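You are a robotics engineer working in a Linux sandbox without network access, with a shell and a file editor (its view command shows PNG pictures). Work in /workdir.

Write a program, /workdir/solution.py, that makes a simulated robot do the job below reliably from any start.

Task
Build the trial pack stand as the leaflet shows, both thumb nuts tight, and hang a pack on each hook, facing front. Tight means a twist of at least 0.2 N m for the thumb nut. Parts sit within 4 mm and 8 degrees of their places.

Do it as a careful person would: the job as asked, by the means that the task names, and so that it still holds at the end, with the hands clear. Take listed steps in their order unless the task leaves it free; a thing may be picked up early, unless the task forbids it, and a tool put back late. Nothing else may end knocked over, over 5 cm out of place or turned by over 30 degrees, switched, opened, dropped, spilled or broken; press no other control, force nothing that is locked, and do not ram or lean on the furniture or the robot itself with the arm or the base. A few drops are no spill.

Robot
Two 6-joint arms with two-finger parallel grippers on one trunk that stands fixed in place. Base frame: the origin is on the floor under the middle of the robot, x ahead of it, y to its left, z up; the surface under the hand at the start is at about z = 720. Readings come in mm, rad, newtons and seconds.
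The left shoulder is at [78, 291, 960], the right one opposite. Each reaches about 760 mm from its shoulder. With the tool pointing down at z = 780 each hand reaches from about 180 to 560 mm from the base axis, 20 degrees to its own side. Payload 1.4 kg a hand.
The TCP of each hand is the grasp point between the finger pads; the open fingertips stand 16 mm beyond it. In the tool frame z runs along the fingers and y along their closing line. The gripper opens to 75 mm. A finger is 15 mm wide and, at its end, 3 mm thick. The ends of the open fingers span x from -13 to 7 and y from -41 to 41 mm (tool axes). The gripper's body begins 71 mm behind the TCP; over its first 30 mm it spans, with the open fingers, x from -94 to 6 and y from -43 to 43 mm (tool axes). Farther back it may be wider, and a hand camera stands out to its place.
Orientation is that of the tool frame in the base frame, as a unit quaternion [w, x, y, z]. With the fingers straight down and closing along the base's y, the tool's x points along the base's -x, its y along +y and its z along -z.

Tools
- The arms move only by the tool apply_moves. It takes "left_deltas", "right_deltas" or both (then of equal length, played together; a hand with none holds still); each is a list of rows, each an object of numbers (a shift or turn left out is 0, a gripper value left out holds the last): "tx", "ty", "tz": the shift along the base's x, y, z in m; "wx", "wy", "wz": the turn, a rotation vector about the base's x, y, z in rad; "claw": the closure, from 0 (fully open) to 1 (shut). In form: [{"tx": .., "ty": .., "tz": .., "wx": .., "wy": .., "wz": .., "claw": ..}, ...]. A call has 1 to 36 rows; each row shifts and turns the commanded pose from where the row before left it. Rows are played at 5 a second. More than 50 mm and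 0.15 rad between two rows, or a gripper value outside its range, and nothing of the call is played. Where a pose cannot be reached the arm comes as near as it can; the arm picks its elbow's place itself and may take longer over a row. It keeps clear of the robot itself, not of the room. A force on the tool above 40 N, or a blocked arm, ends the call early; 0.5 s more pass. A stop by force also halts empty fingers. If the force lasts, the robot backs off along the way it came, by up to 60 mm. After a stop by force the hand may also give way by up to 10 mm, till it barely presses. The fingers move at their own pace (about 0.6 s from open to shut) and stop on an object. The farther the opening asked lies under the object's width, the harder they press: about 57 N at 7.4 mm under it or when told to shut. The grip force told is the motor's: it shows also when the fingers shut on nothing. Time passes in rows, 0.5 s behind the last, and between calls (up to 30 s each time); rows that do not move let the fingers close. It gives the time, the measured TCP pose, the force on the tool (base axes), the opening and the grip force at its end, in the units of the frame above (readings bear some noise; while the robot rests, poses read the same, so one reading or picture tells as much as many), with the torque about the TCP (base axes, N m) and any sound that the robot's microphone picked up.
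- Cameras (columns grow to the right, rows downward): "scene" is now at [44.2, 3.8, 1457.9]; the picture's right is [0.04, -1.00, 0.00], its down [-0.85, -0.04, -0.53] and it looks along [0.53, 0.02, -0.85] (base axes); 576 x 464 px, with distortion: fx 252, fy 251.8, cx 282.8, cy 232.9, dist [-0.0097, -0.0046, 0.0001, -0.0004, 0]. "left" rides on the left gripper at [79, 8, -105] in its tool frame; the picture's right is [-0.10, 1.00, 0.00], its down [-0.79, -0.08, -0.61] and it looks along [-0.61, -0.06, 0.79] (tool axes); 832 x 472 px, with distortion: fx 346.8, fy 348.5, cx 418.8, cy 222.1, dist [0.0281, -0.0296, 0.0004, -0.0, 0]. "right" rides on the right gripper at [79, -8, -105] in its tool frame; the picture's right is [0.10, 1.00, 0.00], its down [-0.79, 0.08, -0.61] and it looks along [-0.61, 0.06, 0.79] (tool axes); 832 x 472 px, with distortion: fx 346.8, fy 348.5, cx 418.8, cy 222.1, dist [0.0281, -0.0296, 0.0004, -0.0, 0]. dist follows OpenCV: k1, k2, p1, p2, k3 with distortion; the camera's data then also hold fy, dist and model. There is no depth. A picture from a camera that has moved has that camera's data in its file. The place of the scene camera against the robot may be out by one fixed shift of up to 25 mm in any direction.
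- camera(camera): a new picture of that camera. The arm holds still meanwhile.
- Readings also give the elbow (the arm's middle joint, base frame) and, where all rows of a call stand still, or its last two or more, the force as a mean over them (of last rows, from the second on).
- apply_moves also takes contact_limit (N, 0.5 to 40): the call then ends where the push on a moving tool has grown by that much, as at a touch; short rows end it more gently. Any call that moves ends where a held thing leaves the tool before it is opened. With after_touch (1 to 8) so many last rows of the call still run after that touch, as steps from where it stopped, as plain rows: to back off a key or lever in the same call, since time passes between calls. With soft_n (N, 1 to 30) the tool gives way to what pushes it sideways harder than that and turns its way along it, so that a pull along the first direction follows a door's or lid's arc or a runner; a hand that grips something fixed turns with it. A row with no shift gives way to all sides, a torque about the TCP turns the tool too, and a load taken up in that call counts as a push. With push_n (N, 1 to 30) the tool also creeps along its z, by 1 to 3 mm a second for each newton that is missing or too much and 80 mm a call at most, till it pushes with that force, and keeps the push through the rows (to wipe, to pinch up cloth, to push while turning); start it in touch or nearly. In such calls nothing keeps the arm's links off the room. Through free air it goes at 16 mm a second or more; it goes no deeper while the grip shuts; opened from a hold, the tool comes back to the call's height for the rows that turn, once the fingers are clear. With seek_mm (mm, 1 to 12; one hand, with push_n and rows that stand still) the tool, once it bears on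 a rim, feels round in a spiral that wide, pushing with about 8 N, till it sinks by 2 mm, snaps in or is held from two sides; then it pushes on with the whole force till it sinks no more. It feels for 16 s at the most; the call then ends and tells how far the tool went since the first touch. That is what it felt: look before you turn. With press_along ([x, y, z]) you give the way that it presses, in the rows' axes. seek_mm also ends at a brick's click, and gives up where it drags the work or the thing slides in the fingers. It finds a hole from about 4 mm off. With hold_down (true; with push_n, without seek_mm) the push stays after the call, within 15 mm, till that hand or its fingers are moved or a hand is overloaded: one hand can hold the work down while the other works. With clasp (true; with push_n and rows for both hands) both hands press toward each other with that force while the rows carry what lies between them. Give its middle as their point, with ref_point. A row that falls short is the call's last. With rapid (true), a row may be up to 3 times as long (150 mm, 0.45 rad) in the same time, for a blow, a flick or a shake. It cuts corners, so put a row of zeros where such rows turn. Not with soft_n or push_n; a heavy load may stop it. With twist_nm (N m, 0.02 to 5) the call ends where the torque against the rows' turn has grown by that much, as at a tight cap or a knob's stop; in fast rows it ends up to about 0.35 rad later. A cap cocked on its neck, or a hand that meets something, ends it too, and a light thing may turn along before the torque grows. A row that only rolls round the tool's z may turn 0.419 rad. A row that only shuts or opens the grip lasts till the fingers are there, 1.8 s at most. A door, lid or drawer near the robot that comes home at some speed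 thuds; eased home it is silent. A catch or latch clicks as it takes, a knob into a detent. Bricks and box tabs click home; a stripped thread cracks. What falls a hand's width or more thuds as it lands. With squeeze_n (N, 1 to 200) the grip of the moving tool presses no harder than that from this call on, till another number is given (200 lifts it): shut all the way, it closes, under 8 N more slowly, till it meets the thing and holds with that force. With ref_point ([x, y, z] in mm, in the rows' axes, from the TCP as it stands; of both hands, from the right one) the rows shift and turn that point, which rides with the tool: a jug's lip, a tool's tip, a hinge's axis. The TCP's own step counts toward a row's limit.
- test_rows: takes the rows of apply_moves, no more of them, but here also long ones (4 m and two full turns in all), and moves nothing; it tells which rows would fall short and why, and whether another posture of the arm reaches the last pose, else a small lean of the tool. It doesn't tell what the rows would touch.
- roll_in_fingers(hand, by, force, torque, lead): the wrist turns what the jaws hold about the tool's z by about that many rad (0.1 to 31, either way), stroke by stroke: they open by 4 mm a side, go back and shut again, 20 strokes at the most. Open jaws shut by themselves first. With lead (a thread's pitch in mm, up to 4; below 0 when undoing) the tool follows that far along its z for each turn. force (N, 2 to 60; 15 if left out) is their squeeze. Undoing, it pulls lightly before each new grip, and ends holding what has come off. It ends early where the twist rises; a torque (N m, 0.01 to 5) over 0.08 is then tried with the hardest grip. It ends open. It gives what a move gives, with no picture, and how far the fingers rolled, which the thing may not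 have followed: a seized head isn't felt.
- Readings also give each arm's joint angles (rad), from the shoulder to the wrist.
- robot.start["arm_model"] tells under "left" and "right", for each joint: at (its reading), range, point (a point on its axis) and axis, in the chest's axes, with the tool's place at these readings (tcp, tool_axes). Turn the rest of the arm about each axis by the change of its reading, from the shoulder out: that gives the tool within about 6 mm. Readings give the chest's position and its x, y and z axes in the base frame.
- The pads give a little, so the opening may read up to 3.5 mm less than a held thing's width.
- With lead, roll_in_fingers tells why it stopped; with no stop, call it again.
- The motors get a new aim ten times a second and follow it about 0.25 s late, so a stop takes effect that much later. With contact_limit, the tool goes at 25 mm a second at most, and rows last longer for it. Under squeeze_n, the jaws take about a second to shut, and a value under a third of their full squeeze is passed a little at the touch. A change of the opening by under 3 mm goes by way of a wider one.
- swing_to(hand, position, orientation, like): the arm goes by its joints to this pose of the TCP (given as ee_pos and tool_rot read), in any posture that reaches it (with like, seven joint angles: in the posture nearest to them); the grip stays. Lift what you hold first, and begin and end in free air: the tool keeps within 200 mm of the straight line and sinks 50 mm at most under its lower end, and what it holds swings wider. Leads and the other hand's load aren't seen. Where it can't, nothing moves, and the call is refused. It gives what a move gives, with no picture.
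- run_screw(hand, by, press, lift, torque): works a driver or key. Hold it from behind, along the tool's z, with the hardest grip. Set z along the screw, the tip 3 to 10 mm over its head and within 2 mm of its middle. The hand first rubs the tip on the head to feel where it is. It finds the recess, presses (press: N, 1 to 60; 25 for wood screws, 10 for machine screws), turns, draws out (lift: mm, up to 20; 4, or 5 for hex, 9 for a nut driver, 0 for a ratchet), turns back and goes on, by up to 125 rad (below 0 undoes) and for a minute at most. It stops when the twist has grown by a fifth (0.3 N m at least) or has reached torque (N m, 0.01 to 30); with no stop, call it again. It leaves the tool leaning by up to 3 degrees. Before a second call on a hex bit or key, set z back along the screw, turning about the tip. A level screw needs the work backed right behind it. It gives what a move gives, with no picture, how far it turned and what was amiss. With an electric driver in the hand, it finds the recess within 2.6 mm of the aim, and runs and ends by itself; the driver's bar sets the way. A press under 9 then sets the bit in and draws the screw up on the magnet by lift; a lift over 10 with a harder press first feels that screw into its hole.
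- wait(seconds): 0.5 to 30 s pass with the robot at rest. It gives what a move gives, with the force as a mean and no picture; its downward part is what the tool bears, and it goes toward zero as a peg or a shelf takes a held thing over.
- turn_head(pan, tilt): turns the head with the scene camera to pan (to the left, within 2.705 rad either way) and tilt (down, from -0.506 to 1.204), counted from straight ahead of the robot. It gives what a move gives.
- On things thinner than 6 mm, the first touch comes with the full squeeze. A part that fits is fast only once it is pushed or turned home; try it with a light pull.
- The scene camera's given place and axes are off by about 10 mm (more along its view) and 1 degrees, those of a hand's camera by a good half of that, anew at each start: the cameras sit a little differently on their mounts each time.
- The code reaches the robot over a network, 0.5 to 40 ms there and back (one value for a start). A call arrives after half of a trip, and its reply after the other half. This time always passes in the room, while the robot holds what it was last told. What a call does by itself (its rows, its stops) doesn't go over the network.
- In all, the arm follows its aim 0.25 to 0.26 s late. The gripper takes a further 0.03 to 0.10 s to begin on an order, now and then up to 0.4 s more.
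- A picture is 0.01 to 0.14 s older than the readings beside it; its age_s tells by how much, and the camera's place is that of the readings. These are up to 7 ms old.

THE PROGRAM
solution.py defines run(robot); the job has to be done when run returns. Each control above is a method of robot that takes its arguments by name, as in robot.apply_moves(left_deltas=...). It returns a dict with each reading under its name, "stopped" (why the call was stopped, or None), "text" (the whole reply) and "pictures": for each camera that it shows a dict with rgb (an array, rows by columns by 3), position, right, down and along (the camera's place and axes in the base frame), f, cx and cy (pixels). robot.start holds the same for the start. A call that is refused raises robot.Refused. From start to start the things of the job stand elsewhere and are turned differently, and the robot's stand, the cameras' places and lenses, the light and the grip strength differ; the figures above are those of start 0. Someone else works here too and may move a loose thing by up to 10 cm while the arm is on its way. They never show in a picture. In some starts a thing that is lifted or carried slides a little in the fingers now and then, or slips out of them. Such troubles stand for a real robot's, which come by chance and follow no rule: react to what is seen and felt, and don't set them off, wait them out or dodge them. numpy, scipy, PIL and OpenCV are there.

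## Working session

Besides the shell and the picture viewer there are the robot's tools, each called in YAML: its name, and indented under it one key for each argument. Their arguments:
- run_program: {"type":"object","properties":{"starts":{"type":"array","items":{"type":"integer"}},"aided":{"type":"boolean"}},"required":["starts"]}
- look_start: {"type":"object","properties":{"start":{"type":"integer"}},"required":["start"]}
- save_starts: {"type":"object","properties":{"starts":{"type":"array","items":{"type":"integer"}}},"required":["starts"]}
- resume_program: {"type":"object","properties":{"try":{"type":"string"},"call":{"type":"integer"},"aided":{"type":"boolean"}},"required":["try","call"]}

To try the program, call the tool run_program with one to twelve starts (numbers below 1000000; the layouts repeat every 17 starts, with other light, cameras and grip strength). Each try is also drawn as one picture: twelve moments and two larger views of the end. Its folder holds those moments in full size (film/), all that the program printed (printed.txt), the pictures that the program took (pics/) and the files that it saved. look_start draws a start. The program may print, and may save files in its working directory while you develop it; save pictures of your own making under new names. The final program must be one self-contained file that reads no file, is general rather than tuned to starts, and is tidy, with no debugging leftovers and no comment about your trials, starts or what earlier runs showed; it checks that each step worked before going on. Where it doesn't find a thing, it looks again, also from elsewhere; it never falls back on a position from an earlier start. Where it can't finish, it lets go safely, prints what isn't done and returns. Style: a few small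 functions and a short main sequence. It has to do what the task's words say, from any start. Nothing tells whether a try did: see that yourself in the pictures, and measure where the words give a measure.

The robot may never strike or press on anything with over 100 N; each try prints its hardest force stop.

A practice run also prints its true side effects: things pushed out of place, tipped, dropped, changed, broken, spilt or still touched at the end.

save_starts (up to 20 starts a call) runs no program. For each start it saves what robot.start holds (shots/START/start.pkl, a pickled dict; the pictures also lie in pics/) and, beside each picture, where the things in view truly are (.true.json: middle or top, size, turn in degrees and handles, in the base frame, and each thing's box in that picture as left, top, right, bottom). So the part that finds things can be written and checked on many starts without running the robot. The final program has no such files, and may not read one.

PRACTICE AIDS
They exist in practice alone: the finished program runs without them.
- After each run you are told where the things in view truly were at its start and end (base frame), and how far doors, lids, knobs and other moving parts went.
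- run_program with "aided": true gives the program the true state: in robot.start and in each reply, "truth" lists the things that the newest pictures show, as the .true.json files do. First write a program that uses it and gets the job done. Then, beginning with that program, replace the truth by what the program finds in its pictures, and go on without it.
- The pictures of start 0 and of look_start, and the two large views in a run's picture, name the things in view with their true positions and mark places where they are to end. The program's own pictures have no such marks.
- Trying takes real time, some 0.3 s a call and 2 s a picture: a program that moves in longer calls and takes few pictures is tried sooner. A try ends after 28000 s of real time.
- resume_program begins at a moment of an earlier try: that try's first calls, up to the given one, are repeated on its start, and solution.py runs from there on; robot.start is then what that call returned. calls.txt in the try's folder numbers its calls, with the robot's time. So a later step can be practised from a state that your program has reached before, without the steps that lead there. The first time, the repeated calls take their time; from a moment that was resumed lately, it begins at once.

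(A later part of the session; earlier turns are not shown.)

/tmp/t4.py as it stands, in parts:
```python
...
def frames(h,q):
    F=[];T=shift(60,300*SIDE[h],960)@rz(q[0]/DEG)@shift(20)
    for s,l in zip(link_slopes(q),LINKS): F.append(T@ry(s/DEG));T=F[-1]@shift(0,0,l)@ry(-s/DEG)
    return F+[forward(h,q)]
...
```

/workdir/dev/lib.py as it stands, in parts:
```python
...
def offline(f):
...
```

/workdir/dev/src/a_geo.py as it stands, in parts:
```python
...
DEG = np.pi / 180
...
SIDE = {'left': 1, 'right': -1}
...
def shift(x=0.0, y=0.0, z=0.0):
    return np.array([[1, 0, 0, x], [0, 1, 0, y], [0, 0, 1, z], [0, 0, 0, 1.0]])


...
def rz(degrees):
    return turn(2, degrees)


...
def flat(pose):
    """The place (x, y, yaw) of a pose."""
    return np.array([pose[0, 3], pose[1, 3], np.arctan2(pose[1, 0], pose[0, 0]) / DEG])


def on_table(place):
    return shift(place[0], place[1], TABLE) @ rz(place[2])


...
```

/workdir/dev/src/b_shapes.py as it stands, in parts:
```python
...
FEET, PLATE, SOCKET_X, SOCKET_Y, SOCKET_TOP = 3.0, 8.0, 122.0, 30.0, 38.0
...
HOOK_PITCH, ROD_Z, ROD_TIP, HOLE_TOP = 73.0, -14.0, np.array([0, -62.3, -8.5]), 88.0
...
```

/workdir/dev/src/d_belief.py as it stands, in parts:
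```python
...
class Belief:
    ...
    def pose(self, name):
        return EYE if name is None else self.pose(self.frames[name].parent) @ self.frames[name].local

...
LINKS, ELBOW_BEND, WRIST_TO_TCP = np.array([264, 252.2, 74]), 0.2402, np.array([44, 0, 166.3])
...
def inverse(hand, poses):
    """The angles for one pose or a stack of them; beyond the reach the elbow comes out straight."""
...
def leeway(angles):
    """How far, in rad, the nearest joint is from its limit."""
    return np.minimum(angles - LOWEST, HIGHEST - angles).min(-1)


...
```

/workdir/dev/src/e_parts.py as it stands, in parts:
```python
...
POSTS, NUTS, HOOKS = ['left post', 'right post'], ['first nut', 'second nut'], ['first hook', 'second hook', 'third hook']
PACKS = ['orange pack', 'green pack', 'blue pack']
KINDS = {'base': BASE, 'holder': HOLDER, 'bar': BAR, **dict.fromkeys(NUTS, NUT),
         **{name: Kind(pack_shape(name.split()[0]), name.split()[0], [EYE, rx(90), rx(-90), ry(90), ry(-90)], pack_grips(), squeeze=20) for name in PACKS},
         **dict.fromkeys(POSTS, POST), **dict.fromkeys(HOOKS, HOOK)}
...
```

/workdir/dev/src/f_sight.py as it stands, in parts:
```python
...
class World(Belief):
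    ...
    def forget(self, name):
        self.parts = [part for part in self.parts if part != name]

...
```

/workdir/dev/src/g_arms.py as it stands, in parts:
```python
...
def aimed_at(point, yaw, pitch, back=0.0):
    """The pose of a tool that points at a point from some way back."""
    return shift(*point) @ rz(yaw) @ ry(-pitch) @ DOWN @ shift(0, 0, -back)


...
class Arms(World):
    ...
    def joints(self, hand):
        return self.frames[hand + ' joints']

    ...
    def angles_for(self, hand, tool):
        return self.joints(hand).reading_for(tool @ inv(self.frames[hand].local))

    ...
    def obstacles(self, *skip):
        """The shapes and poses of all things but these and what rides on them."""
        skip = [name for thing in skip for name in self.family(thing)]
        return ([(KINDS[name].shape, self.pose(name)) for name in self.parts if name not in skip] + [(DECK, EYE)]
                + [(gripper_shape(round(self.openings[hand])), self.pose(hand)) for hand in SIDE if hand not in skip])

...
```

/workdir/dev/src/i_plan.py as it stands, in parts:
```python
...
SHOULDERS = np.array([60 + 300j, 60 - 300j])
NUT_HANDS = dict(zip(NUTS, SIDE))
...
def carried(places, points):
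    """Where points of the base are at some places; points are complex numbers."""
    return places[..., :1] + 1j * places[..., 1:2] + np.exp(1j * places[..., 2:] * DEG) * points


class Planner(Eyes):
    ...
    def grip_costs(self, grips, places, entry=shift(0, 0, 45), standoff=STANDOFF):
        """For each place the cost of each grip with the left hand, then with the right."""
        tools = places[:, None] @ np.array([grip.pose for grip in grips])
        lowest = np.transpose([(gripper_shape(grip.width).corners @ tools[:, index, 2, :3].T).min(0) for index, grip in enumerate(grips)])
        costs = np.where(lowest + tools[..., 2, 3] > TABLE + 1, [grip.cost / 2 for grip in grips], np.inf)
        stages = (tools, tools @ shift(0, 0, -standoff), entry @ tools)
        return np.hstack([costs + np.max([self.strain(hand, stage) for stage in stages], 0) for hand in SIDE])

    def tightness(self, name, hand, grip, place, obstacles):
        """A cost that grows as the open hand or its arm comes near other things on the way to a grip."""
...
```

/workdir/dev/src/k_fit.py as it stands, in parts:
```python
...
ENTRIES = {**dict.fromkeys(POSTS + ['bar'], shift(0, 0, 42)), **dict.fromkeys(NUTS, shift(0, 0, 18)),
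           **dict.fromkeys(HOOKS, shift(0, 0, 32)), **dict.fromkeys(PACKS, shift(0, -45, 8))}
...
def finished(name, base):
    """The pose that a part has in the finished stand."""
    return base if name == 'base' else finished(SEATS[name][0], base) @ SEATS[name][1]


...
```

View /tmp/a.png

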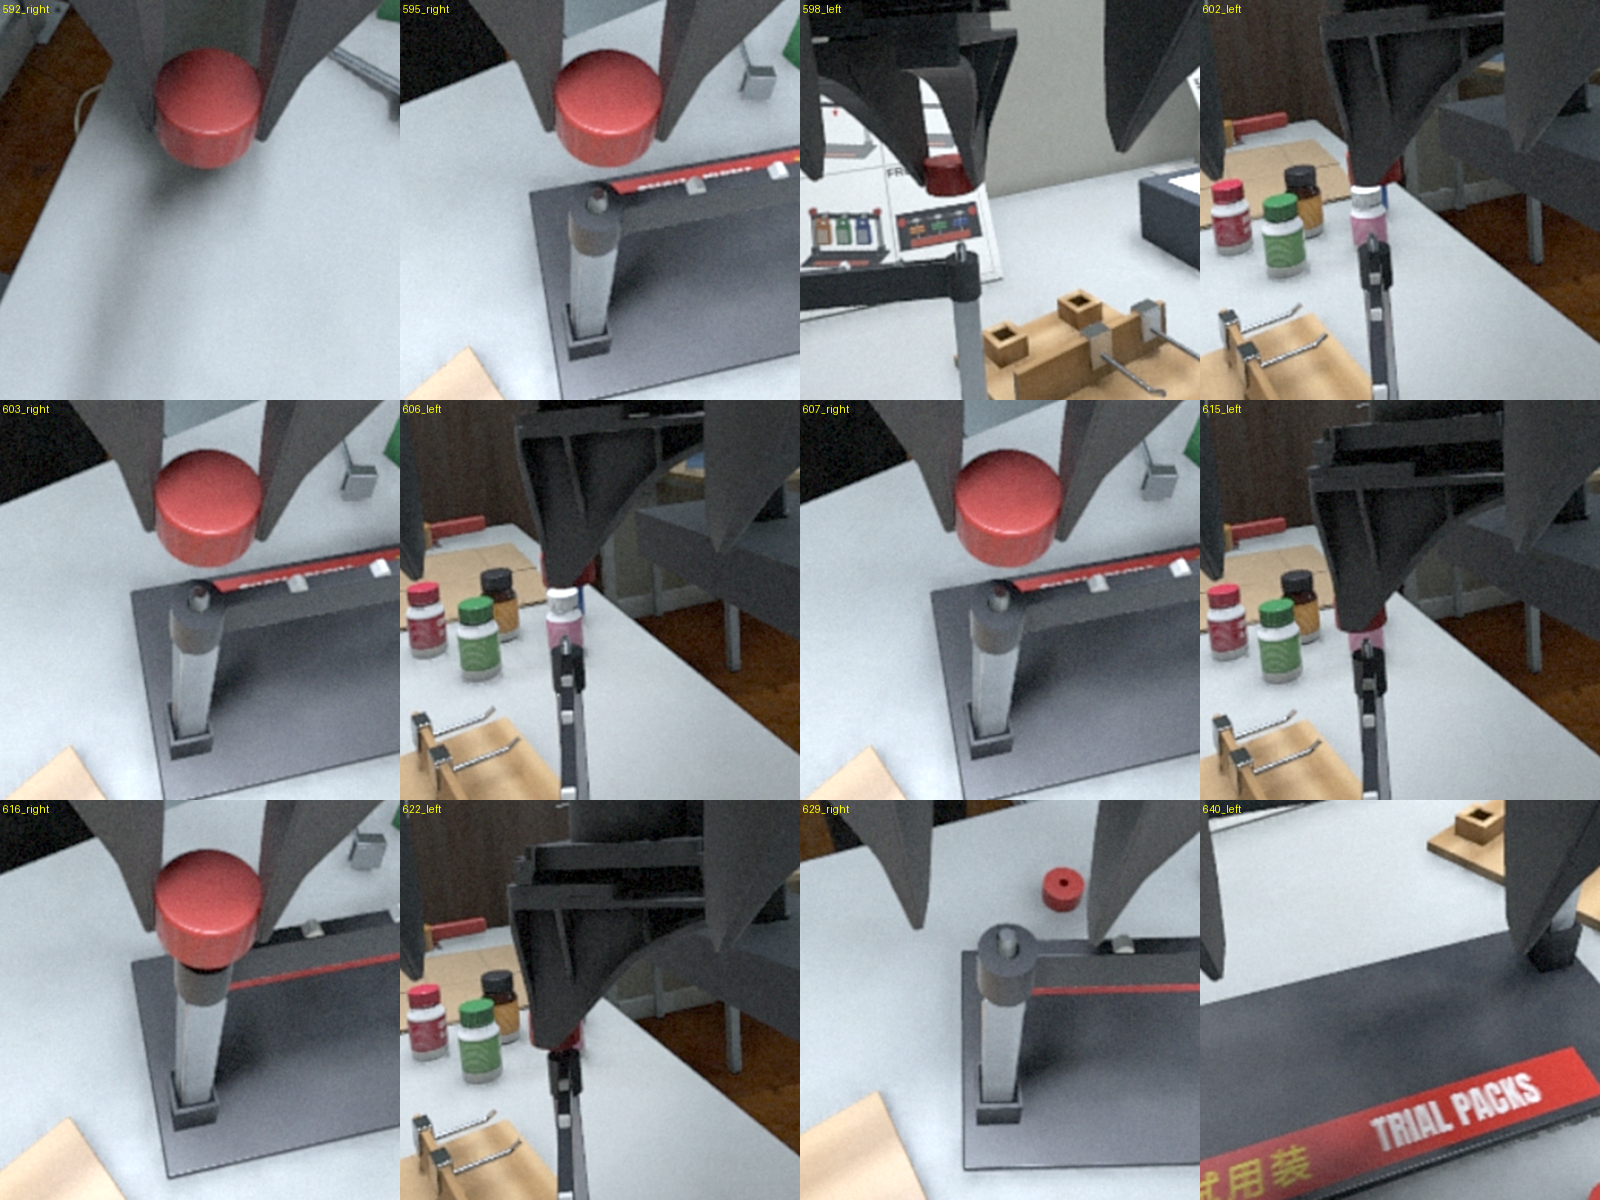

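```bash
cd /workdir/dev; cat src/a_geo.py | sed -n 20,118p; grep -n "STUD_TOP\|SHOULDER =\|NUT_HEIGHT =" src/b_shapes.py | head; sed -n '/^class Joints/,/^class Belief/p' src/d_belief.py
```

```text
TABLE = 720.0
SIDE = {'left': 1, 'right': -1}
EYE = np.eye(4)
DOWN = np.diag([-1.0, 1, -1, 1])
CHANCE = np.random.default_rng(0)


class Setback(Exception):
    """A step did not work out; it may be tried again."""


class Blocked(Setback):
    """There is no way for an arm; it has not moved."""


class Hemmed(Setback):
    """A part cannot be taken where it lies."""

    def __init__(self, name):
        super().__init__(f'there is no way to take the {name} to its place')
        self.name = name


# ---------------------------------------------------------------- poses

def shift(x=0.0, y=0.0, z=0.0):
    return np.array([[1, 0, 0, x], [0, 1, 0, y], [0, 0, 1, z], [0, 0, 0, 1.0]])


def turn(axis, degrees):
    i, j = (axis + 1) % 3, (axis + 2) % 3
    pose = np.eye(4)
    pose[i, i] = pose[j, j] = np.cos(degrees * DEG)
    pose[j, i] = np.sin(degrees * DEG)
    pose[i, j] = -pose[j, i]
    return pose


def rx(degrees):
    return turn(0, degrees)


def ry(degrees):
    return turn(1, degrees)


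def rz(degrees):
    return turn(2, degrees)


def apply(pose, points):
    return np.asarray(points, float) @ pose[:3, :3].T + pose[:3, 3]


def twist(step):
    """The pose for a shift and a rotation vector."""
    pose = shift(*step[:3])
    pose[:3, :3] = cv2.Rodrigues(np.array(step[3:], float))[0]
    return pose


def untwist(pose):
    return np.r_[pose[:3, 3], cv2.Rodrigues(pose[:3, :3].copy())[0].ravel()]


def between(start, end):
    """The shift and the turn from one pose to another, in the base's axes."""
    return np.r_[end[:3, 3] - start[:3, 3], untwist(end @ inv(start))[3:]]


def stepped(pose, step):
    return shift(*(pose[:3, 3] + step[:3])) @ twist(np.r_[0, 0, 0, step[3:]]) @ shift(*-pose[:3, 3]) @ pose


def flat(pose):
    """The place (x, y, yaw) of a pose."""
    return np.array([pose[0, 3], pose[1, 3], np.arctan2(pose[1, 0], pose[0, 0]) / DEG])


def on_table(place):
    return shift(place[0], place[1], TABLE) @ rz(place[2])


def adjoint(pose):
    rot, out = pose[:3, :3], np.zeros((6, 6))
    out[:3, :3] = out[3:, 3:] = rot
    out[:3, 3:] = np.cross(pose[:3, 3], rot.T).T
    return out


def spread(x, y, z, about_x, about_y, about_z):
    """A covariance from deviations in mm and degrees."""
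    return np.diag([x, y, z, about_x * DEG, about_y * DEG, about_z * DEG]) ** 2


def unit(vectors):
    return vectors / (norm(vectors, axis=-1, keepdims=True) + 1e-12)


103:SHOULDER, STUD_TOP, BAR_HEIGHT, NUT_HEIGHT = 130.0, 158.0, 20.0, 16.0
136:    shape.prism(disc(3, corners=12), SHOULDER, STUD_TOP, seen='top sides')
class Joints(Frame):
    """An arm's tool frame. Its errors are six offsets, the sag of four joints under the arm's weight and the
    error of the tool's position in the home posture."""
    PRIOR = np.diag([*np.array([0.8, 1, 1.5, 2, 2, 3, 0.15, 0.25, 0.5, 0.5]) * DEG, 3, 3, 3]) ** 2
    HOME = np.array([0, 13, 91, 75, 0, 0]) * DEG

    def __init__(self, hand, angles):
        self.hand, self.parent, self.angles = hand, None, angles
        self.errors = np.r_[np.zeros(7), np.array([0.1, 0.5, 0.3]) * DEG, 0, 0, 0]
        self.drift = np.eye(13)[10:] - forward(hand, self.HOME)[:3, :3] @ jacobian(hand, self.HOME)[:3] @ self.levers(self.HOME)
        self.correct(0)

    @staticmethod
    def levers(angles):
        """How each of the errors turns each joint."""
        slopes = link_slopes(angles)
        hand = 0.59 * np.sin(slopes[2]) * np.cos(angles[4])
        loads = np.array([[6.7, 4, 0.73], [0, 4, 0.73], [0, 0, 0.73]]) @ np.sin(slopes) + hand - [6, 3, 0]
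        sag = np.diag([0, *loads, 0.59 * np.cos(slopes[2]) * np.sin(angles[4]), 0])
        return np.c_[np.eye(6), sag[:, 1:5], np.zeros((6, 3))]

    def true_pose(self, angles):
        return shift(*self.drift @ self.errors) @ forward(self.hand, angles + self.levers(angles) @ self.errors)

    def correct(self, change):
        self.errors = self.errors + change
        self.local, levers = self.true_pose(self.angles), self.levers(self.angles)
        self.gain = jacobian(self.hand, self.angles + levers @ self.errors) @ levers
        self.gain[:3] += self.local[:3, :3].T @ self.drift

    def reading_for(self, poses):
        """The angles that are read when the tool truly is at these poses."""
        true = inverse(self.hand, shift(*-self.drift @ self.errors) @ poses)
        return true - (self.errors[:6] if true.ndim > 1 else self.levers(true) @ self.errors)
```

```bash
cd /workdir/dev; cat > /tmp/e1.py <<'E'
import sys;sys.path.insert(0,'/workdir/dev')
from lib import *
np.set_printoptions(precision=1,suppress=True,linewidth=200)
for run in sorted(glob.glob('/workdir/runs/04[5-9]_*')+glob.glob('/workdir/runs/050_*')):
    cks=sorted(glob.glob(run+'/ck_*'))
    if len(cks)<10: continue
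    j=offline(cks[-1]);out=[]
    for name,hand in NUT_HANDS.items():
        seat=finished(name,j.pose('base'));d=abs(complex(*seat[:2,3])-SHOULDERS[int(hand=='right')])
        r=[]
        for h in (52,30,20):
            a=np.array([j.angles_for(hand,seat@rz(y)@aimed_at((0,0,h),0,0)) for y in range(0,360,8)])
            ok=leeway(a)>0.08;b=(a[ok,2]-ELBOW_BEND)/DEG
            r+=['%3.0f..%3.0f n%d'%(b.min(),b.max(),len(b)) if len(b) else 'none']
        out+=['%.0f'%d,*r,'|']
    print(run[-12:],*out)
E
python3 /tmp/e1.py
```

```text
s/045_start0 414  41.. 68 n30  46.. 72 n30  48.. 74 n30 | 424  40.. 68 n30  45.. 72 n30  47.. 73 n30 |
s/045_start1 423  37.. 66 n30  43.. 70 n30  45.. 72 n30 | 420  37.. 62 n21  39.. 67 n29  41.. 68 n29 |
s/045_start5 413  40.. 66 n29  45.. 70 n29  47.. 72 n29 | 423  41.. 61 n15  35.. 65 n29  38.. 67 n29 |
s/045_start6 425  40.. 66 n29  46.. 71 n29  48.. 72 n29 | 424  38.. 62 n19  36.. 66 n30  39.. 68 n30 |
/046_start11 408  44.. 65 n18  42.. 69 n30  44.. 71 n30 | 411  40.. 66 n23  42.. 70 n30  44.. 71 n30 |
s/046_start7 422  42.. 60 n14  35.. 64 n29  37.. 66 n29 | 429  35.. 61 n21  36.. 65 n30  38.. 67 n30 |
s/046_start9 544 none none none | 570 none none none |
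/048_start10 423  40.. 67 n30  45.. 71 n30  48.. 72 n30 | 427  35.. 65 n30  41.. 69 n30  44.. 71 n30 |
/048_start11 414  45.. 62 n14  38.. 66 n29  41.. 68 n29 | 417  41.. 62 n18  38.. 67 n30  41.. 68 n30 |
s/048_start7 424  44.. 61 n13  35.. 65 n24  35.. 67 n30 | 439  37.. 55 n14  30.. 60 n24  29.. 62 n30 |
s/048_start9 422  40.. 66 n30  45.. 71 n30  47.. 72 n30 | 433  35.. 59 n18  33.. 63 n29  36.. 65 n29 |
/049_start19 408  48.. 71 n30  53.. 75 n30  55.. 77 n30 | 431  37.. 57 n15  31.. 62 n29  34.. 64 n29 |
/049_start25 426  38.. 66 n30  44.. 70 n30  46.. 72 n30 | 432  33.. 62 n24  37.. 66 n30  39.. 68 n30 |
/049_start27 417  43.. 70 n30  48.. 74 n30  50.. 76 n30 | 426  36.. 65 n29  42.. 69 n29  44.. 71 n29 |
/049_start29 413  44.. 69 n30  49.. 73 n30  51.. 74 n30 | 439  39.. 54 n11  32.. 58 n19  30.. 60 n24 |
/050_start24 422  41.. 60 n14  35.. 64 n24  35.. 66 n30 | 436  36.. 57 n16  30.. 61 n26  32.. 63 n30 |
/050_start30 419  37.. 64 n22  39.. 69 n30  42.. 70 n30 | 416  43.. 68 n29  48.. 72 n29  50.. 74 n29 |
/050_start31 419  44.. 60 n13  35.. 64 n27  38.. 66 n29 | 417  40.. 66 n29  46.. 70 n29  48.. 72 n29 |
/050_start32 419  37.. 63 n22  39.. 67 n30  41.. 69 n30 | 416  37.. 66 n30  43.. 70 n30  45.. 71 n30 |
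/050_start33 420  37.. 64 n23  40.. 68 n30  42.. 70 n30 | 425  34.. 65 n30  40.. 69 n30  43.. 71 n30 |
/050_start44 420  43.. 68 n29  48.. 72 n29  50.. 73 n29 | 422  38.. 66 n29  44.. 70 n29  46.. 72 n29 |
```

```bash
cd /workdir/dev; sed -n '1,/^class Frame/p' src/d_belief.py; cat > /tmp/e2.py <<'E'
import sys;sys.path.insert(0,'/workdir/dev')
from lib import *
np.set_printoptions(precision=0,suppress=True,linewidth=220)
for run in ['049_start29','050_start31','049_start19']:
    j=offline(sorted(glob.glob('/workdir/runs/'+run+'/ck_*'))[-1])
    for name,hand in NUT_HANDS.items():
        seat=finished(name,j.pose('base'));print(run,hand,np.round(j.joints(hand).errors[:6]/DEG,1).tolist())
        for h in (52,20):
            a=np.array([j.angles_for(hand,seat@rz(y)@aimed_at((0,0,h),0,0)) for y in range(0,360,24)]);a=a[np.argsort(a[:,5])]
            print(h,a[:,3]/DEG,a[:,5]/DEG)
for d in (300,340,380,400,420,440,460):
    print(d,[ '%.0f'%(max(inverse('left',aimed_at((60+d,300,878+h),y,0))[3] for y in range(-120,121,20))/DEG) for h in (20,30,42,52,60)])
E
python3 /tmp/e2.py
```

```text
# ---------------------------------------------------------------- what is known

class Frame:
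049_start29 left [0.3, 0.4, 0.2, 2.2, 2.4, -0.2]
52 [67. 67. 68. 69. 71. 74. 76. 77. 77. 76. 74. 72. 70. 68. 67.] [-177. -150. -124.  -99.  -75.  -52.  -30.   -8.   14.   35.   58.   81.  105.  130.  156.]
20 [60. 60. 61. 63. 65. 67. 69. 70. 70. 69. 67. 65. 63. 61. 60.] [-177. -150. -124.  -99.  -75.  -52.  -30.   -8.   13.   35.   58.   81.  105.  130.  156.]
049_start29 right [-0.3, 0.8, 0.1, -1.4, -0.4, 2.2]
52 [73. 74. 76. 78. 82. 87. 92. 96. 94. 90. 85. 80. 77. 75. 73.] [-176. -149. -124.  -99.  -75.  -52.  -30.   -8.   14.   36.   59.   82.  106.  131.  158.]
20 [66. 67. 69. 71. 75. 79. 82. 84. 84. 81. 77. 73. 70. 68. 66.] [-176. -149. -124.  -99.  -75.  -52.  -30.   -8.   14.   36.   59.   82.  106.  131.  158.]
050_start31 left [-0.2, -0.3, 0.3, -2.7, -0.8, -3.3]
52 [73. 74. 76. 78. 81. 85. 88. 89. 89. 86. 82. 79. 76. 74. 73.] [-167. -140. -115.  -90.  -66.  -44.  -21.    1.   22.   44.   67.   90.  115.  140.  167.]
20 [66. 67. 69. 71. 74. 77. 80. 81. 80. 78. 75. 72. 69. 67. 66.] [-167. -140. -115.  -90.  -66.  -44.  -21.    0.   22.   44.   67.   90.  115.  140.  167.]
050_start31 right [1.0, 0.2, -0.2, 1.3, 2.6, -1.1]
52 [68. 68. 70. 72. 75. 78. 80. 81. 80. 78. 75. 72. 70. 68. 68.] [-166. -140. -114.  -89.  -66.  -43.  -21.    1.   22.   44.   67.   90.  115.  141.  167.]
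20 [61. 62. 63. 65. 68. 70. 72. 73. 72. 70. 68. 65. 63. 62. 61.] [-166. -140. -114.  -89.  -66.  -43.  -21.    1.   22.   44.   67.   90.  115.  141.  167.]
049_start19 left [-0.5, 0.1, 0.6, 3.3, -1.2, -0.3]
52 [65. 66. 67. 68. 71. 73. 74. 75. 75. 73. 71. 69. 67. 66. 66.] [-168. -142. -116.  -91.  -68.  -45.  -23.   -1.   20.   42.   65.   88.  113.  138.  165.]
20 [58. 59. 60. 62. 64. 66. 67. 68. 68. 66. 64. 62. 61. 59. 59.] [-168. -142. -116.  -91.  -68.  -45.  -23.   -1.   20.   42.   65.   88.  113.  138.  165.]
049_start19 right [-0.1, 0.8, -0.4, -0.1, -1.8, 1.4]
52 [71. 72. 74. 77. 81. 85. 89. 90. 88. 84. 80. 77. 74. 72. 71.] [-166. -140. -115.  -90.  -67.  -44.  -22.   -0.   22.   44.   67.   90.  115.  140.  167.]
20 [65. 66. 68. 70. 74. 77. 80. 81. 79. 77. 73. 70. 67. 65. 64.] [-166. -140. -115.  -90.  -67.  -44.  -22.   -0.   22.   44.   67.   90.  115.  141.  167.]
300 ['60', '62', '64', '66', '68']
340 ['63', '65', '68', '70', '72']
380 ['68', '70', '73', '75', '77']
400 ['71', '74', '76', '79', '80']
420 ['76', '78', '81', '83', '85']
440 ['81', '84', '88', '91', '95']
460 ['94', '98', '99', '100', '101']
```

```bash
cd /workdir/dev; cat > /tmp/e3.py <<'E'
import sys;sys.path.insert(0,'/workdir/dev')
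from lib import *
np.set_printoptions(precision=1,suppress=True,linewidth=220)
j=offline(sorted(glob.glob('/workdir/runs/050_start31/ck_*'))[-1])
for n in list(j.parts):
    if n in PACKS+['holder']: j.forget(n)
for yaw,y in ((-90,0),(-105,70)):
  for x in (340,355,370,385,400,415):
    B=on_table((x,y,yaw));j.frames['base'].local=inv(j.pose('table'))@B
    tips=carried(flat(B),np.array([-1,1])*HOOK_PITCH+1j*(SOCKET_Y+ROD_TIP[1]));studs=carried(flat(B),np.array([-1,1])*SOCKET_X+1j*SOCKET_Y)
    out=[]
    for name in PACKS+HOOKS[:1]:
        seat=j.seat(name);g=[g for g in KINDS[name].grips if g.fits];entry=seat@ENTRIES[name]@inv(seat)
        c=j.grip_costs(g,seat[None],entry,25)[0];obs=j.obstacles(name,*SIDE)
        for k,(h,gg) in enumerate(product(SIDE,g)):
            if c[k]<np.inf: c[k]+=sum(j.tightness(name,h,gg,p,obs) for p in (seat,entry@seat))
        out.append('%s n%d min%.1f'%(name[:3],np.isfinite(c).sum(),c.min()))
    print(yaw,x,tips.real,abs(studs-SHOULDERS),out)
E
python3 /tmp/e3.py; grep -n "def leeway" -A6 src/*.py; grep -n "LIMITS" src/*.py | head -4
```

```text
-90 340 [307.7 307.7] [357.5 357.5] ['ora n0 mininf', 'gre n0 mininf', 'blu n0 mininf', 'fir n10 min1.1']
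-90 355 [322.7 322.7] [370.6 370.6] ['ora n0 mininf', 'gre n2 min0.6', 'blu n0 mininf', 'fir n9 min1.2']
-90 370 [337.7 337.7] [383.8 383.8] ['ora n0 mininf', 'gre n2 min0.6', 'blu n0 mininf', 'fir n10 min1.3']
-90 385 [352.7 352.7] [397.1 397.1] ['ora n2 min1.5', 'gre n6 min0.6', 'blu n2 min0.8', 'fir n10 min1.4']
-90 400 [367.7 367.7] [410.6 410.6] ['ora n2 min1.5', 'gre n6 min0.6', 'blu n2 min0.8', 'fir n8 min1.5']
-90 415 [382.7 382.7] [424.2 424.2] ['ora n6 min1.5', 'gre n10 min0.7', 'blu n6 min0.8', 'fir n8 min1.6']
-105 340 [327.7 289.9] [361.1 369.7] ['ora n0 mininf', 'gre n0 mininf', 'blu n0 mininf', 'fir n14 min0.9']
-105 355 [342.7 304.9] [375.2 381.1] ['ora n2 min3.1', 'gre n2 min0.7', 'blu n0 mininf', 'fir n13 min1.0']
-105 370 [357.7 319.9] [389.5 392.7] ['ora n2 min1.5', 'gre n6 min0.7', 'blu n0 mininf', 'fir n13 min1.1']
-105 385 [372.7 334.9] [403.8 404.6] ['ora n2 min1.5', 'gre n6 min0.7', 'blu n0 mininf', 'fir n12 min1.3']
-105 400 [387.7 349.9] [418.1 416.6] ['ora n6 min1.3', 'gre n6 min0.7', 'blu n2 min1.1', 'fir n10 min1.5']
-105 415 [402.7 364.9] [432.5 428.9] ['ora n8 min1.0', 'gre n10 min0.6', 'blu n2 min0.8', 'fir n9 min2.0']
src/d_belief.py:136:def leeway(angles):
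src/d_belief.py-137-    """How far, in rad, the nearest joint is from its limit."""
src/d_belief.py-138-    return np.minimum(angles - LOWEST, HIGHEST - angles).min(-1)
src/d_belief.py-139-
src/d_belief.py-140-
src/d_belief.py-141-def jacobian(hand, angles):
src/d_belief.py-142-    """How the tool moves, in its own axes, with each joint."""
```

```bash
cd /workdir/dev; sed -n 100,140p src/d_belief.py; cat > /tmp/e4.py <<'E'
import sys;sys.path.insert(0,'/workdir/dev')
from lib import *
np.set_printoptions(precision=0,suppress=True,linewidth=220)
j=offline(sorted(glob.glob('/workdir/runs/050_start31/ck_*'))[-1])
for n in list(j.parts):
    if n in PACKS+['holder']: j.forget(n)
for yaw,y in ((-90,0),(-105,70)):
  for x in (355,385):
    B=on_table((x,y,yaw));j.frames['base'].local=inv(j.pose('table'))@B
    for name,h in (('orange pack','left'),('blue pack','right')):
        seat=j.seat(name);entry=seat@ENTRIES[name]@inv(seat);obs=j.obstacles(name,*SIDE)
        for g in KINDS[name].grips:
            if g.width==48 and g.centre[2,3]==0 and -10<=g.pitch<=30 and (seat@g.pose)[0,0]>0:
                t=entry@seat@g.pose@shift(0,0,-0);a=j.angles_for(h,t);a2=j.angles_for(h,seat@g.pose@shift(0,0,-25))
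                print(yaw,x,name[:3],g.pitch,g.fits,a/DEG,'lee %.2f %.2f'%(leeway(a),leeway(a2)),'tight',[round(j.tightness(name,h,g,p,obs),1) for p in (seat,entry@seat)])
E
python3 /tmp/e4.py
```

```text
def forward(hand, angles):
    """The tool's pose for the angles: base, shoulder, elbow, wrist pitch, wrist yaw and roll."""
    slopes = link_slopes(angles)
    wrist = shift(20 + LINKS @ np.sin(slopes), 0, LINKS @ np.cos(slopes))
    return (shift(60, 300 * SIDE[hand], 960) @ rz(angles[0] / DEG) @ wrist @ ry(slopes[2] / DEG)
            @ rx(angles[4] / DEG) @ rz(angles[5] / DEG) @ shift(*WRIST_TO_TCP))


def inverse(hand, poses):
    """The angles for one pose or a stack of them; beyond the reach the elbow comes out straight."""
    rot = poses[..., :3, :3]
    wrist = poses[..., :3, 3] - rot @ WRIST_TO_TCP - [60, 300 * SIDE[hand], 960]
    azimuth = np.arctan2(wrist[..., 1], wrist[..., 0])
    cos, sin = np.cos(azimuth)[..., None], np.sin(azimuth)[..., None]
    outward, sideways = cos * rot[..., 0, :] + sin * rot[..., 1, :], cos * rot[..., 1, :] - sin * rot[..., 0, :]
    pitch = np.arctan2(outward[..., 2], rot[..., 2, 2]) % (2 * np.pi)
    radius = np.hypot(wrist[..., 0], wrist[..., 1]) - 20 - LINKS[2] * np.sin(pitch)
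    height = wrist[..., 2] - LINKS[2] * np.cos(pitch)
    elbow = np.arccos(np.clip((radius ** 2 + height ** 2 - LINKS[:2] @ LINKS[:2]) / (2 * LINKS[:2].prod()), -1, 1))
    shoulder = np.arctan2(radius, height) - np.arctan2(LINKS[1] * np.sin(elbow), LINKS[0] + LINKS[1] * np.cos(elbow))
    return np.stack([azimuth, shoulder, elbow + ELBOW_BEND, pitch - shoulder - elbow - ELBOW_BEND,
                     -np.arcsin(np.clip(sideways[..., 2], -1, 1)), np.arctan2(sideways[..., 0], sideways[..., 1])], -1)


def limbs(hand, angles):
    """The middles of the BALLS of an arm."""
    joint, frames = shift(60, 300 * SIDE[hand], 960) @ rz(angles[0] / DEG) @ shift(20), []
    for slope, length in zip(link_slopes(angles), LINKS):
        frames.append(joint @ ry(slope / DEG))
        joint = joint @ shift(length * np.sin(slope), 0, length * np.cos(slope))
    frames = np.array([*frames, forward(hand, angles)])[BALLS[:, 0]]
    return (frames[:, :3, :3] @ BALLS[:, 1:4, None])[..., 0] + frames[:, :3, 3]


def leeway(angles):
    """How far, in rad, the nearest joint is from its limit."""
    return np.minimum(angles - LOWEST, HIGHEST - angles).min(-1)


-90 355 ora -10 False [-51.  15. 127.  34.  -8. 132.] lee -0.25 -0.35 tight [np.float64(0.6), 0.0]
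-90 355 ora 0 False [-47.  18. 119.  45.  -1. 136.] lee -0.31 -0.41 tight [np.float64(0.4), 0.0]
-90 355 ora 10 False [-43.  23. 110.  56.   6. 140.] lee -0.38 -0.47 tight [inf, 0.0]
-90 355 ora 20 False [-40.  30. 101.  67.  12. 144.] lee -0.46 -0.55 tight [inf, 0.0]
-90 355 ora 30 False [-37.  37.  90.  79.  17. 149.] lee -0.55 -0.62 tight [inf, np.float64(1.1)]
-90 355 blu -10 False [  52.   12.  130.   30.    7. -126.] lee -0.15 -0.25 tight [np.float64(0.6), 0.0]
-90 355 blu 0 False [  48.   15.  123.   40.   -1. -130.] lee -0.21 -0.31 tight [0.0, 0.0]
-90 355 blu 10 False [  44.   20.  114.   50.   -8. -134.] lee -0.29 -0.38 tight [inf, 0.0]
-90 355 blu 20 False [  40.   26.  105.   61.  -15. -139.] lee -0.37 -0.46 tight [inf, 0.0]
-90 355 blu 30 False [  37.   34.   96.   72.  -20. -144.] lee -0.46 -0.54 tight [inf, np.float64(0.9)]
-90 385 ora -10 False [-46.  19. 122.  35.  -8. 137.] lee -0.33 -0.41 tight [np.float64(0.6), 0.0]
-90 385 ora 0 False [-43.  22. 113.  47.  -0. 140.] lee -0.38 -0.46 tight [np.float64(0.4), 0.0]
-90 385 ora 10 False [-40.  28. 103.  58.   6. 143.] lee -0.44 -0.52 tight [inf, 0.0]
-90 385 ora 20 False [-37.  35.  93.  70.  12. 147.] lee -0.51 -0.58 tight [inf, 0.0]
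-90 385 ora 30 False [-34.  43.  81.  83.  16. 152.] lee -0.59 -0.66 tight [inf, np.float64(1.1)]
-90 385 blu -10 False [  47.   16.  126.   30.    6. -131.] lee -0.23 -0.32 tight [np.float64(0.6), 0.0]
-90 385 blu 0 False [  44.   19.  117.   41.   -1. -134.] lee -0.28 -0.37 tight [0.0, 0.0]
-90 385 blu 10 False [  40.   24.  108.   53.   -8. -138.] lee -0.35 -0.43 tight [inf, 0.0]
-90 385 blu 20 False [  37.   31.   98.   64.  -14. -142.] lee -0.42 -0.50 tight [inf, 0.0]
-90 385 blu 30 False [  34.   39.   87.   76.  -19. -147.] lee -0.50 -0.57 tight [inf, np.float64(0.9)]
-105 355 ora -10 False [-32.   5. 139.  28.  -3. 166.] lee -0.84 -0.88 tight [np.float64(0.6), 0.0]
-105 355 ora 0 False [-30.  11. 129.  42.  -0. 168.] lee -0.87 -0.90 tight [np.float64(0.4), 0.0]
-105 355 ora 10 False [-29.  18. 118.  55.   2. 169.] lee -0.89 -0.93 tight [inf, 0.0]
-105 355 ora 20 False [-27.  26. 107.  68.   4. 171.] lee -0.92 -0.95 tight [inf, 0.0]
-105 355 ora 30 False [-26.  35.  95.  81.   6. 173.] lee -0.95 -0.98 tight [inf, np.float64(1.1)]
-105 355 blu -10 False [ 64.  28. 107.  42.   9. -99.] lee 0.32 0.22 tight [np.float64(0.6), 0.0]
-105 355 blu 0 False [  59.   29.  103.   47.   -1. -103.] lee 0.25 0.14 tight [0.0, 0.0]
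-105 355 blu 10 False [  55.   30.   99.   52.  -11. -108.] lee 0.18 0.06 tight [inf, 0.0]
-105 355 blu 20 False [  51.   34.   93.   59.  -20. -113.] lee 0.09 -0.03 tight [inf, 0.0]
-105 355 blu 30 False [  47.   39.   87.   67.  -28. -119.] lee -0.01 -0.14 tight [inf, np.float64(0.9)]
-105 385 ora -10 False [-28.  10. 133.  28.  -2. 170.] lee -0.90 -0.93 tight [np.float64(0.6), 0.0]
-105 385 ora 0 False [-27.  16. 122.  43.   0. 170.] lee -0.92 -0.94 tight [np.float64(0.4), 0.0]
-105 385 ora 10 False [-26.  23. 111.  57.   2. 172.] lee -0.94 -0.96 tight [inf, 0.0]
-105 385 ora 20 False [-25.  31.  99.  71.   4. 173.] lee -0.96 -0.98 tight [inf, 0.0]
-105 385 ora 30 False [-24.  40.  86.  85.   5. 174.] lee -0.98 -1.00 tight [inf, np.float64(1.1)]
-105 385 blu -10 False [  60.   31.  103.   42.    9. -104.] lee 0.25 0.15 tight [np.float64(0.6), 0.0]
-105 385 blu 0 False [  56.   32.   98.   48.   -1. -107.] lee 0.19 0.08 tight [0.0, 0.0]
-105 385 blu 10 False [  52.   34.   93.   55.  -10. -112.] lee 0.11 0.00 tight [inf, 0.0]
-105 385 blu 20 False [  48.   38.   86.   63.  -19. -116.] lee 0.03 -0.08 tight [inf, 0.0]
-105 385 blu 30 False [  44.   43.   78.   72.  -27. -122.] lee -0.07 -0.19 tight [inf, np.float64(0.9)]
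```

```bash
cd /workdir/dev; sed -i 's/(seat@g.pose)\[0,0\]>0/(seat@g.pose)[0,0]<0/; s/-10<=g.pitch<=30/0<=g.pitch<=40/; s/round(j.tightness(name,h,g,p,obs),1)/round(float(j.tightness(name,h,g,p,obs)),1)/' /tmp/e4.py; python3 /tmp/e4.py; grep -n "LOWEST" src/*.py | head -2; grep -n "def deck_shape" -A8 src/b_shapes.py; grep -n "def gripper_shape" -A22 src/b_shapes.py
```

```text
-90 355 ora 0 False [-37.  30. 100.  51.  -0. -34.] lee 0.64 0.50 tight [inf, inf]
-90 355 ora 10 False [-40.  24. 109.  41.  -7. -37.] lee 0.82 0.72 tight [inf, inf]
-90 355 ora 20 True [-43.  18. 118.  31. -14. -39.] lee 0.99 0.92 tight [inf, 0.0]
-90 355 ora 30 True [-47.  14. 126.  20. -22. -40.] lee 0.84 0.96 tight [inf, 0.8]
-90 355 ora 40 True [-51.  11. 134.   8. -31. -40.] lee 0.71 0.80 tight [inf, inf]
-90 355 blu 0 False [ 37.  27. 105.  45.  -2.  39.] lee 0.74 0.61 tight [inf, inf]
-90 355 blu 10 False [ 40.  21. 114.  36.   5.  42.] lee 0.91 0.81 tight [inf, inf]
-90 355 blu 20 True [ 44.  15. 122.  26.  13.  44.] lee 0.92 1.01 tight [inf, 0.0]
-90 355 blu 30 True [ 48.  11. 130.  16.  21.  45.] lee 0.78 0.89 tight [inf, 0.9]
-90 355 blu 40 True [ 52.   9. 137.   5.  30.  46.] lee 0.66 0.74 tight [inf, inf]
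-90 385 ora 0 False [-34.  35.  92.  54.  -0. -32.] lee 0.59 0.44 tight [inf, inf]
-90 385 ora 10 False [-37.  28. 103.  43.  -6. -34.] lee 0.79 0.67 tight [inf, inf]
-90 385 ora 20 True [-40.  22. 113.  31. -13. -35.] lee 0.99 0.90 tight [inf, 0.0]
-90 385 ora 30 True [-43.  18. 122.  20. -21. -36.] lee 0.93 1.06 tight [inf, 0.0]
-90 385 ora 40 True [-47.  15. 130.   7. -28. -36.] lee 0.78 0.88 tight [inf, 0.0]
-90 385 blu 0 False [35. 32. 98. 48. -2. 37.] lee 0.69 0.55 tight [inf, inf]
-90 385 blu 10 False [ 37.  25. 107.  37.   5.  39.] lee 0.88 0.77 tight [inf, inf]
-90 385 blu 20 True [ 40.  19. 117.  26.  12.  40.] lee 1.01 0.99 tight [inf, 0.0]
-90 385 blu 30 True [ 44.  15. 125.  15.  19.  41.] lee 0.86 0.99 tight [inf, 0.0]
-90 385 blu 40 True [ 48.  12. 133.   3.  27.  41.] lee 0.72 0.81 tight [inf, 0.0]
-105 355 ora 0 False [-26.  27. 106.  49.   0.  -9.] lee 0.69 0.54 tight [inf, inf]
-105 355 ora 10 False [-27.  18. 117.  36.  -2.  -9.] lee 0.91 0.79 tight [inf, inf]
-105 355 ora 20 True [-29.  11. 128.  23.  -5. -10.] lee 0.81 0.99 tight [inf, 0.0]
-105 355 ora 30 True [-30.   5. 139.   8.  -8. -10.] lee 0.63 0.78 tight [inf, 0.0]
-105 355 ora 40 True [-32.   1. 149.  -7. -11. -10.] lee 0.45 0.58 tight [inf, 1.6]
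-105 355 blu 0 False [47. 34. 93. 50. -1. 64.] lee 0.65 0.54 tight [inf, inf]
-105 355 blu 10 False [51. 31. 98. 45.  8. 68.] lee 0.75 0.67 tight [inf, inf]
-105 355 blu 20 True [ 55.  28. 103.  41.  18.  71.] lee 0.82 0.78 tight [inf, 0.0]
-105 355 blu 30 True [ 60.  27. 106.  37.  28.  74.] lee 0.76 0.85 tight [inf, inf]
-105 355 blu 40 True [ 64.  27. 109.  34.  38.  78.] lee 0.70 0.80 tight [inf, inf]
-105 385 ora 0 False [-24.  32.  98.  51.   0.  -7.] lee 0.64 0.47 tight [inf, inf]
-105 385 ora 10 False [-25.  23. 110.  38.  -2.  -7.] lee 0.87 0.74 tight [inf, inf]
-105 385 ora 20 True [-26.  16. 122.  24.  -4.  -8.] lee 0.92 1.01 tight [inf, 0.0]
-105 385 ora 30 True [-27.  10. 133.   9.  -6.  -8.] lee 0.73 0.89 tight [inf, 0.0]
-105 385 ora 40 True [-29.   6. 143.  -7.  -9.  -7.] lee 0.55 0.68 tight [inf, 0.0]
-105 385 blu 0 False [44. 39. 86. 53. -1. 61.] lee 0.60 0.48 tight [inf, inf]
-105 385 blu 10 False [48. 34. 92. 47.  8. 64.] lee 0.72 0.63 tight [inf, inf]
-105 385 blu 20 True [52. 31. 98. 41. 17. 67.] lee 0.82 0.76 tight [inf, 0.0]
-105 385 blu 30 True [ 56.  29. 103.  36.  27.  70.] lee 0.84 0.89 tight [inf, 0.0]
-105 385 blu 40 True [ 60.  29. 107.  31.  38.  72.] lee 0.80 0.89 tight [inf, inf]
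src/d_belief.py:89:LOWEST = np.array([-2.5, -1.53, 0.44, -1.535, -1.53, -2.059])
src/d_belief.py:138:    return np.minimum(angles - LOWEST, HIGHEST - angles).min(-1)
245:def deck_shape():
246-    """The plate and the columns that the arms stand on, with the distance that the robot keeps from them."""
247-    shape = Shape(12)
248-    shape.prism(box(0, 166, -520, 520), 795, 866, seen='')
249-    for side in SIDE.values():
250-        shape.prism(disc(70, 60, 300 * side, 12), 866, 1000, seen='')
251-    return shape.finish()
252-
253-
207:def gripper_shape(opening, with_arm=True):
208-    """Fingers, palm and, with_arm, the motors and the camera; in the tool's frame."""
209-    shape = Shape(22)
210-    for side in (-1, 1):
211-        slices = [(z, box(back, 7, *sorted([side * opening / 2, side * (opening / 2 + thick)])))
212-                  for z, back, thick in ((-57, -92, 26), (-33, -49, 16), (-12, -29, 7.5), (16, -5, 3))]
213-        for (z0, wide), (z1, narrow) in zip(slices, slices[1:]):
214-            shape.prism(wide, z0, z1, top=narrow, seen='')
215-    shape.prism(box(-94, 8, -opening / 2 - 26, opening / 2 + 26), -68, -57, seen='')
216-    shape.prism(box(-94, 8, -45, 45), -101, -57, seen='')
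217-    if with_arm:
218-        shape.prism(disc(40, -44, corners=8), -200, -101, seen='')
219-        shape.prism(box(-10, 98, -20, 20), -124, -86, seen='')
220-    return shape.finish()
221-
222-
223-@lru_cache(None)
224-def fingers_shape(opening):
225-    """The outlines of the fingers as the hand's camera sees them."""
226-    shape = Shape(2.5)
227-    shape.prism(square(1), -500, -499, seen='')
228-    front = np.array([1.0, 0, 0])
229-    outer = [[6, 2.57, 14], [6, 5.08, 0], [6, 7.7, -14], [6, 10.28, -20], [6, 16.55, -35], [6, 21.2, -46]]
```

```bash
cd /workdir/dev; sed -i 's/g.centre\[2,3\]==0/g.centre[2,3]==13/; s/for x in (355,385)/for x in (340,355,370,385)/' /tmp/e4.py; python3 /tmp/e4.py | cut -c1-18,44-120
```

```text
-90 340 ora 0 Fals0. -36.] lee 0.62 0.49 tight [inf, inf]
-90 340 ora 10 Fal-7. -39.] lee 0.79 0.69 tight [inf, 0.3]
-90 340 ora 20 Tru5. -41.] lee 0.95 0.89 tight [inf, 0.0]
-90 340 ora 30 Tru3. -43.] lee 0.81 0.92 tight [inf, inf]
-90 340 ora 40 Tru2. -44.] lee 0.68 0.76 tight [0.7, inf]
-90 340 blu 0 Fals1.  41.] lee 0.71 0.59 tight [inf, inf]
-90 340 blu 10 Fal 5.  44.] lee 0.88 0.78 tight [inf, 0.0]
-90 340 blu 20 Tru3.  47.] lee 0.89 0.97 tight [inf, 0.0]
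-90 340 blu 30 Tru2.  49.] lee 0.76 0.86 tight [inf, inf]
-90 340 blu 40 Tru2.  50.] lee 0.63 0.71 tight [0.7, inf]
-90 355 ora 0 Fals0. -34.] lee 0.60 0.46 tight [inf, inf]
-90 355 ora 10 Fal-7. -37.] lee 0.78 0.67 tight [inf, 0.3]
-90 355 ora 20 Tru4. -39.] lee 0.96 0.88 tight [inf, 0.0]
-90 355 ora 30 Tru2. -41.] lee 0.85 0.96 tight [inf, 0.1]
-90 355 ora 40 Tru1. -41.] lee 0.71 0.79 tight [0.7, inf]
-90 355 blu 0 Fals2.  39.] lee 0.70 0.56 tight [inf, inf]
-90 355 blu 10 Fal 5.  42.] lee 0.87 0.77 tight [inf, 0.0]
-90 355 blu 20 Tru3.  45.] lee 0.93 0.96 tight [inf, 0.0]
-90 355 blu 30 Tru1.  46.] lee 0.79 0.90 tight [inf, 0.1]
-90 355 blu 40 Tru0.  48.] lee 0.66 0.74 tight [0.0, inf]
-90 370 ora 0 Fals0. -33.] lee 0.57 0.43 tight [inf, inf]
-90 370 ora 10 Fal-7. -35.] lee 0.76 0.65 tight [inf, 0.3]
-90 370 ora 20 Tru4. -37.] lee 0.95 0.87 tight [inf, 0.0]
-90 370 ora 30 Tru2. -39.] lee 0.89 1.01 tight [inf, 0.0]
-90 370 ora 40 Tru0. -39.] lee 0.74 0.83 tight [0.7, inf]
-90 370 blu 0 Fals2.  38.] lee 0.67 0.54 tight [inf, inf]
-90 370 blu 10 Fal 5.  41.] lee 0.86 0.75 tight [inf, 0.0]
-90 370 blu 20 Tru2.  43.] lee 0.97 0.96 tight [inf, 0.0]
-90 370 blu 30 Tru0.  44.] lee 0.82 0.94 tight [inf, 0.0]
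-90 370 blu 40 Tru9.  45.] lee 0.69 0.77 tight [0.0, inf]
-90 385 ora 0 Fals0. -32.] lee 0.55 0.39 tight [inf, inf]
-90 385 ora 10 Fal-6. -34.] lee 0.75 0.63 tight [inf, 0.3]
-90 385 ora 20 Tru3. -36.] lee 0.95 0.86 tight [inf, 0.0]
-90 385 ora 30 Tru1. -37.] lee 0.93 1.05 tight [inf, 0.0]
-90 385 ora 40 Tru9. -37.] lee 0.78 0.87 tight [0.7, 0.0]
-90 385 blu 0 Fals.] lee 0.65 0.51 tight [inf, inf]
-90 385 blu 10 Fal 5.  39.] lee 0.84 0.73 tight [inf, 0.0]
-90 385 blu 20 Tru2.  41.] lee 1.02 0.95 tight [inf, 0.0]
-90 385 blu 30 Tru0.  42.] lee 0.86 0.99 tight [inf, 0.0]
-90 385 blu 40 Tru8.  43.] lee 0.72 0.81 tight [0.0, 0.0]
-105 340 ora 0 Fal 0. -10.] lee 0.66 0.52 tight [inf, inf]
-105 340 ora 10 Fa -2. -11.] lee 0.88 0.77 tight [inf, 0.3]
-105 340 ora 20 Tr-5. -12.] lee 0.76 0.94 tight [inf, 0.0]
-105 340 ora 30 Tr-9. -12.] lee 0.58 0.73 tight [inf, 0.0]
-105 340 ora 40 Tr13. -12.] lee 0.40 0.52 tight [0.7, inf]
-105 340 blu 0 Fal6.] lee 0.63 0.52 tight [inf, inf]
-105 340 blu 10 Fa  8.  70.] lee 0.71 0.64 tight [inf, 0.0]
-105 340 blu 20 Tr18.  74.] lee 0.77 0.74 tight [inf, 0.0]
-105 340 blu 30 Tr28.  78.] lee 0.70 0.80 tight [inf, inf]
-105 340 blu 40 Tr39.  82.] lee 0.62 0.72 tight [inf, inf]
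-105 355 ora 0 Fal 0.  -9.] lee 0.64 0.50 tight [inf, inf]
-105 355 ora 10 Fa -2. -10.] lee 0.86 0.75 tight [inf, 0.3]
-105 355 ora 20 Tr-5. -10.] lee 0.82 1.00 tight [inf, 0.0]
-105 355 ora 30 Tr-8. -11.] lee 0.63 0.78 tight [inf, 0.0]
-105 355 ora 40 Tr11. -10.] lee 0.44 0.56 tight [0.7, 1.6]
-105 355 blu 0 Fal4.] lee 0.61 0.50 tight [inf, inf]
-105 355 blu 10 Fa68.] lee 0.70 0.63 tight [inf, 0.0]
-105 355 blu 20 Tr18.  72.] lee 0.78 0.73 tight [inf, 0.0]
-105 355 blu 30 Tr28.  76.] lee 0.74 0.83 tight [inf, inf]
-105 355 blu 40 Tr39.  79.] lee 0.67 0.77 tight [1.1, inf]
-105 370 ora 0 Fal 0.  -8.] lee 0.62 0.46 tight [inf, inf]
-105 370 ora 10 Fa -2.  -8.] lee 0.85 0.73 tight [inf, 0.3]
-105 370 ora 20 Tr-4.  -9.] lee 0.87 0.99 tight [inf, 0.0]
-105 370 ora 30 Tr-7.  -9.] lee 0.67 0.83 tight [inf, 0.0]
-105 370 ora 40 Tr10.  -9.] lee 0.49 0.61 tight [0.7, 0.0]
-105 370 blu 0 Fal3.] lee 0.59 0.47 tight [inf, inf]
-105 370 blu 10 Fa66.] lee 0.69 0.61 tight [inf, 0.0]
-105 370 blu 20 Tr18.  70.] lee 0.78 0.73 tight [inf, 0.0]
-105 370 blu 30 Tr28.  73.] lee 0.78 0.84 tight [inf, 0.8]
-105 370 blu 40 Tr38.  77.] lee 0.72 0.82 tight [0.0, inf]
-105 385 ora 0 Fal 0.  -7.] lee 0.59 0.43 tight [inf, inf]
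-105 385 ora 10 Fa -2.  -7.] lee 0.83 0.70 tight [inf, 0.3]
-105 385 ora 20 Tr-4.  -8.] lee 0.93 0.97 tight [inf, 0.0]
-105 385 ora 30 Tr-6.  -8.] lee 0.73 0.88 tight [inf, 0.0]
-105 385 ora 40 Tr-9.  -8.] lee 0.53 0.66 tight [0.7, 0.0]
-105 385 blu 0 Fal1.] lee 0.56 0.44 tight [inf, inf]
-105 385 blu 10 Fa65.] lee 0.67 0.59 tight [inf, 0.0]
-105 385 blu 20 Tr8.] lee 0.77 0.72 tight [inf, 0.0]
-105 385 blu 30 Tr28.  71.] lee 0.82 0.84 tight [inf, 0.0]
-105 385 blu 40 Tr38.  74.] lee 0.77 0.86 tight [0.0, inf]
```

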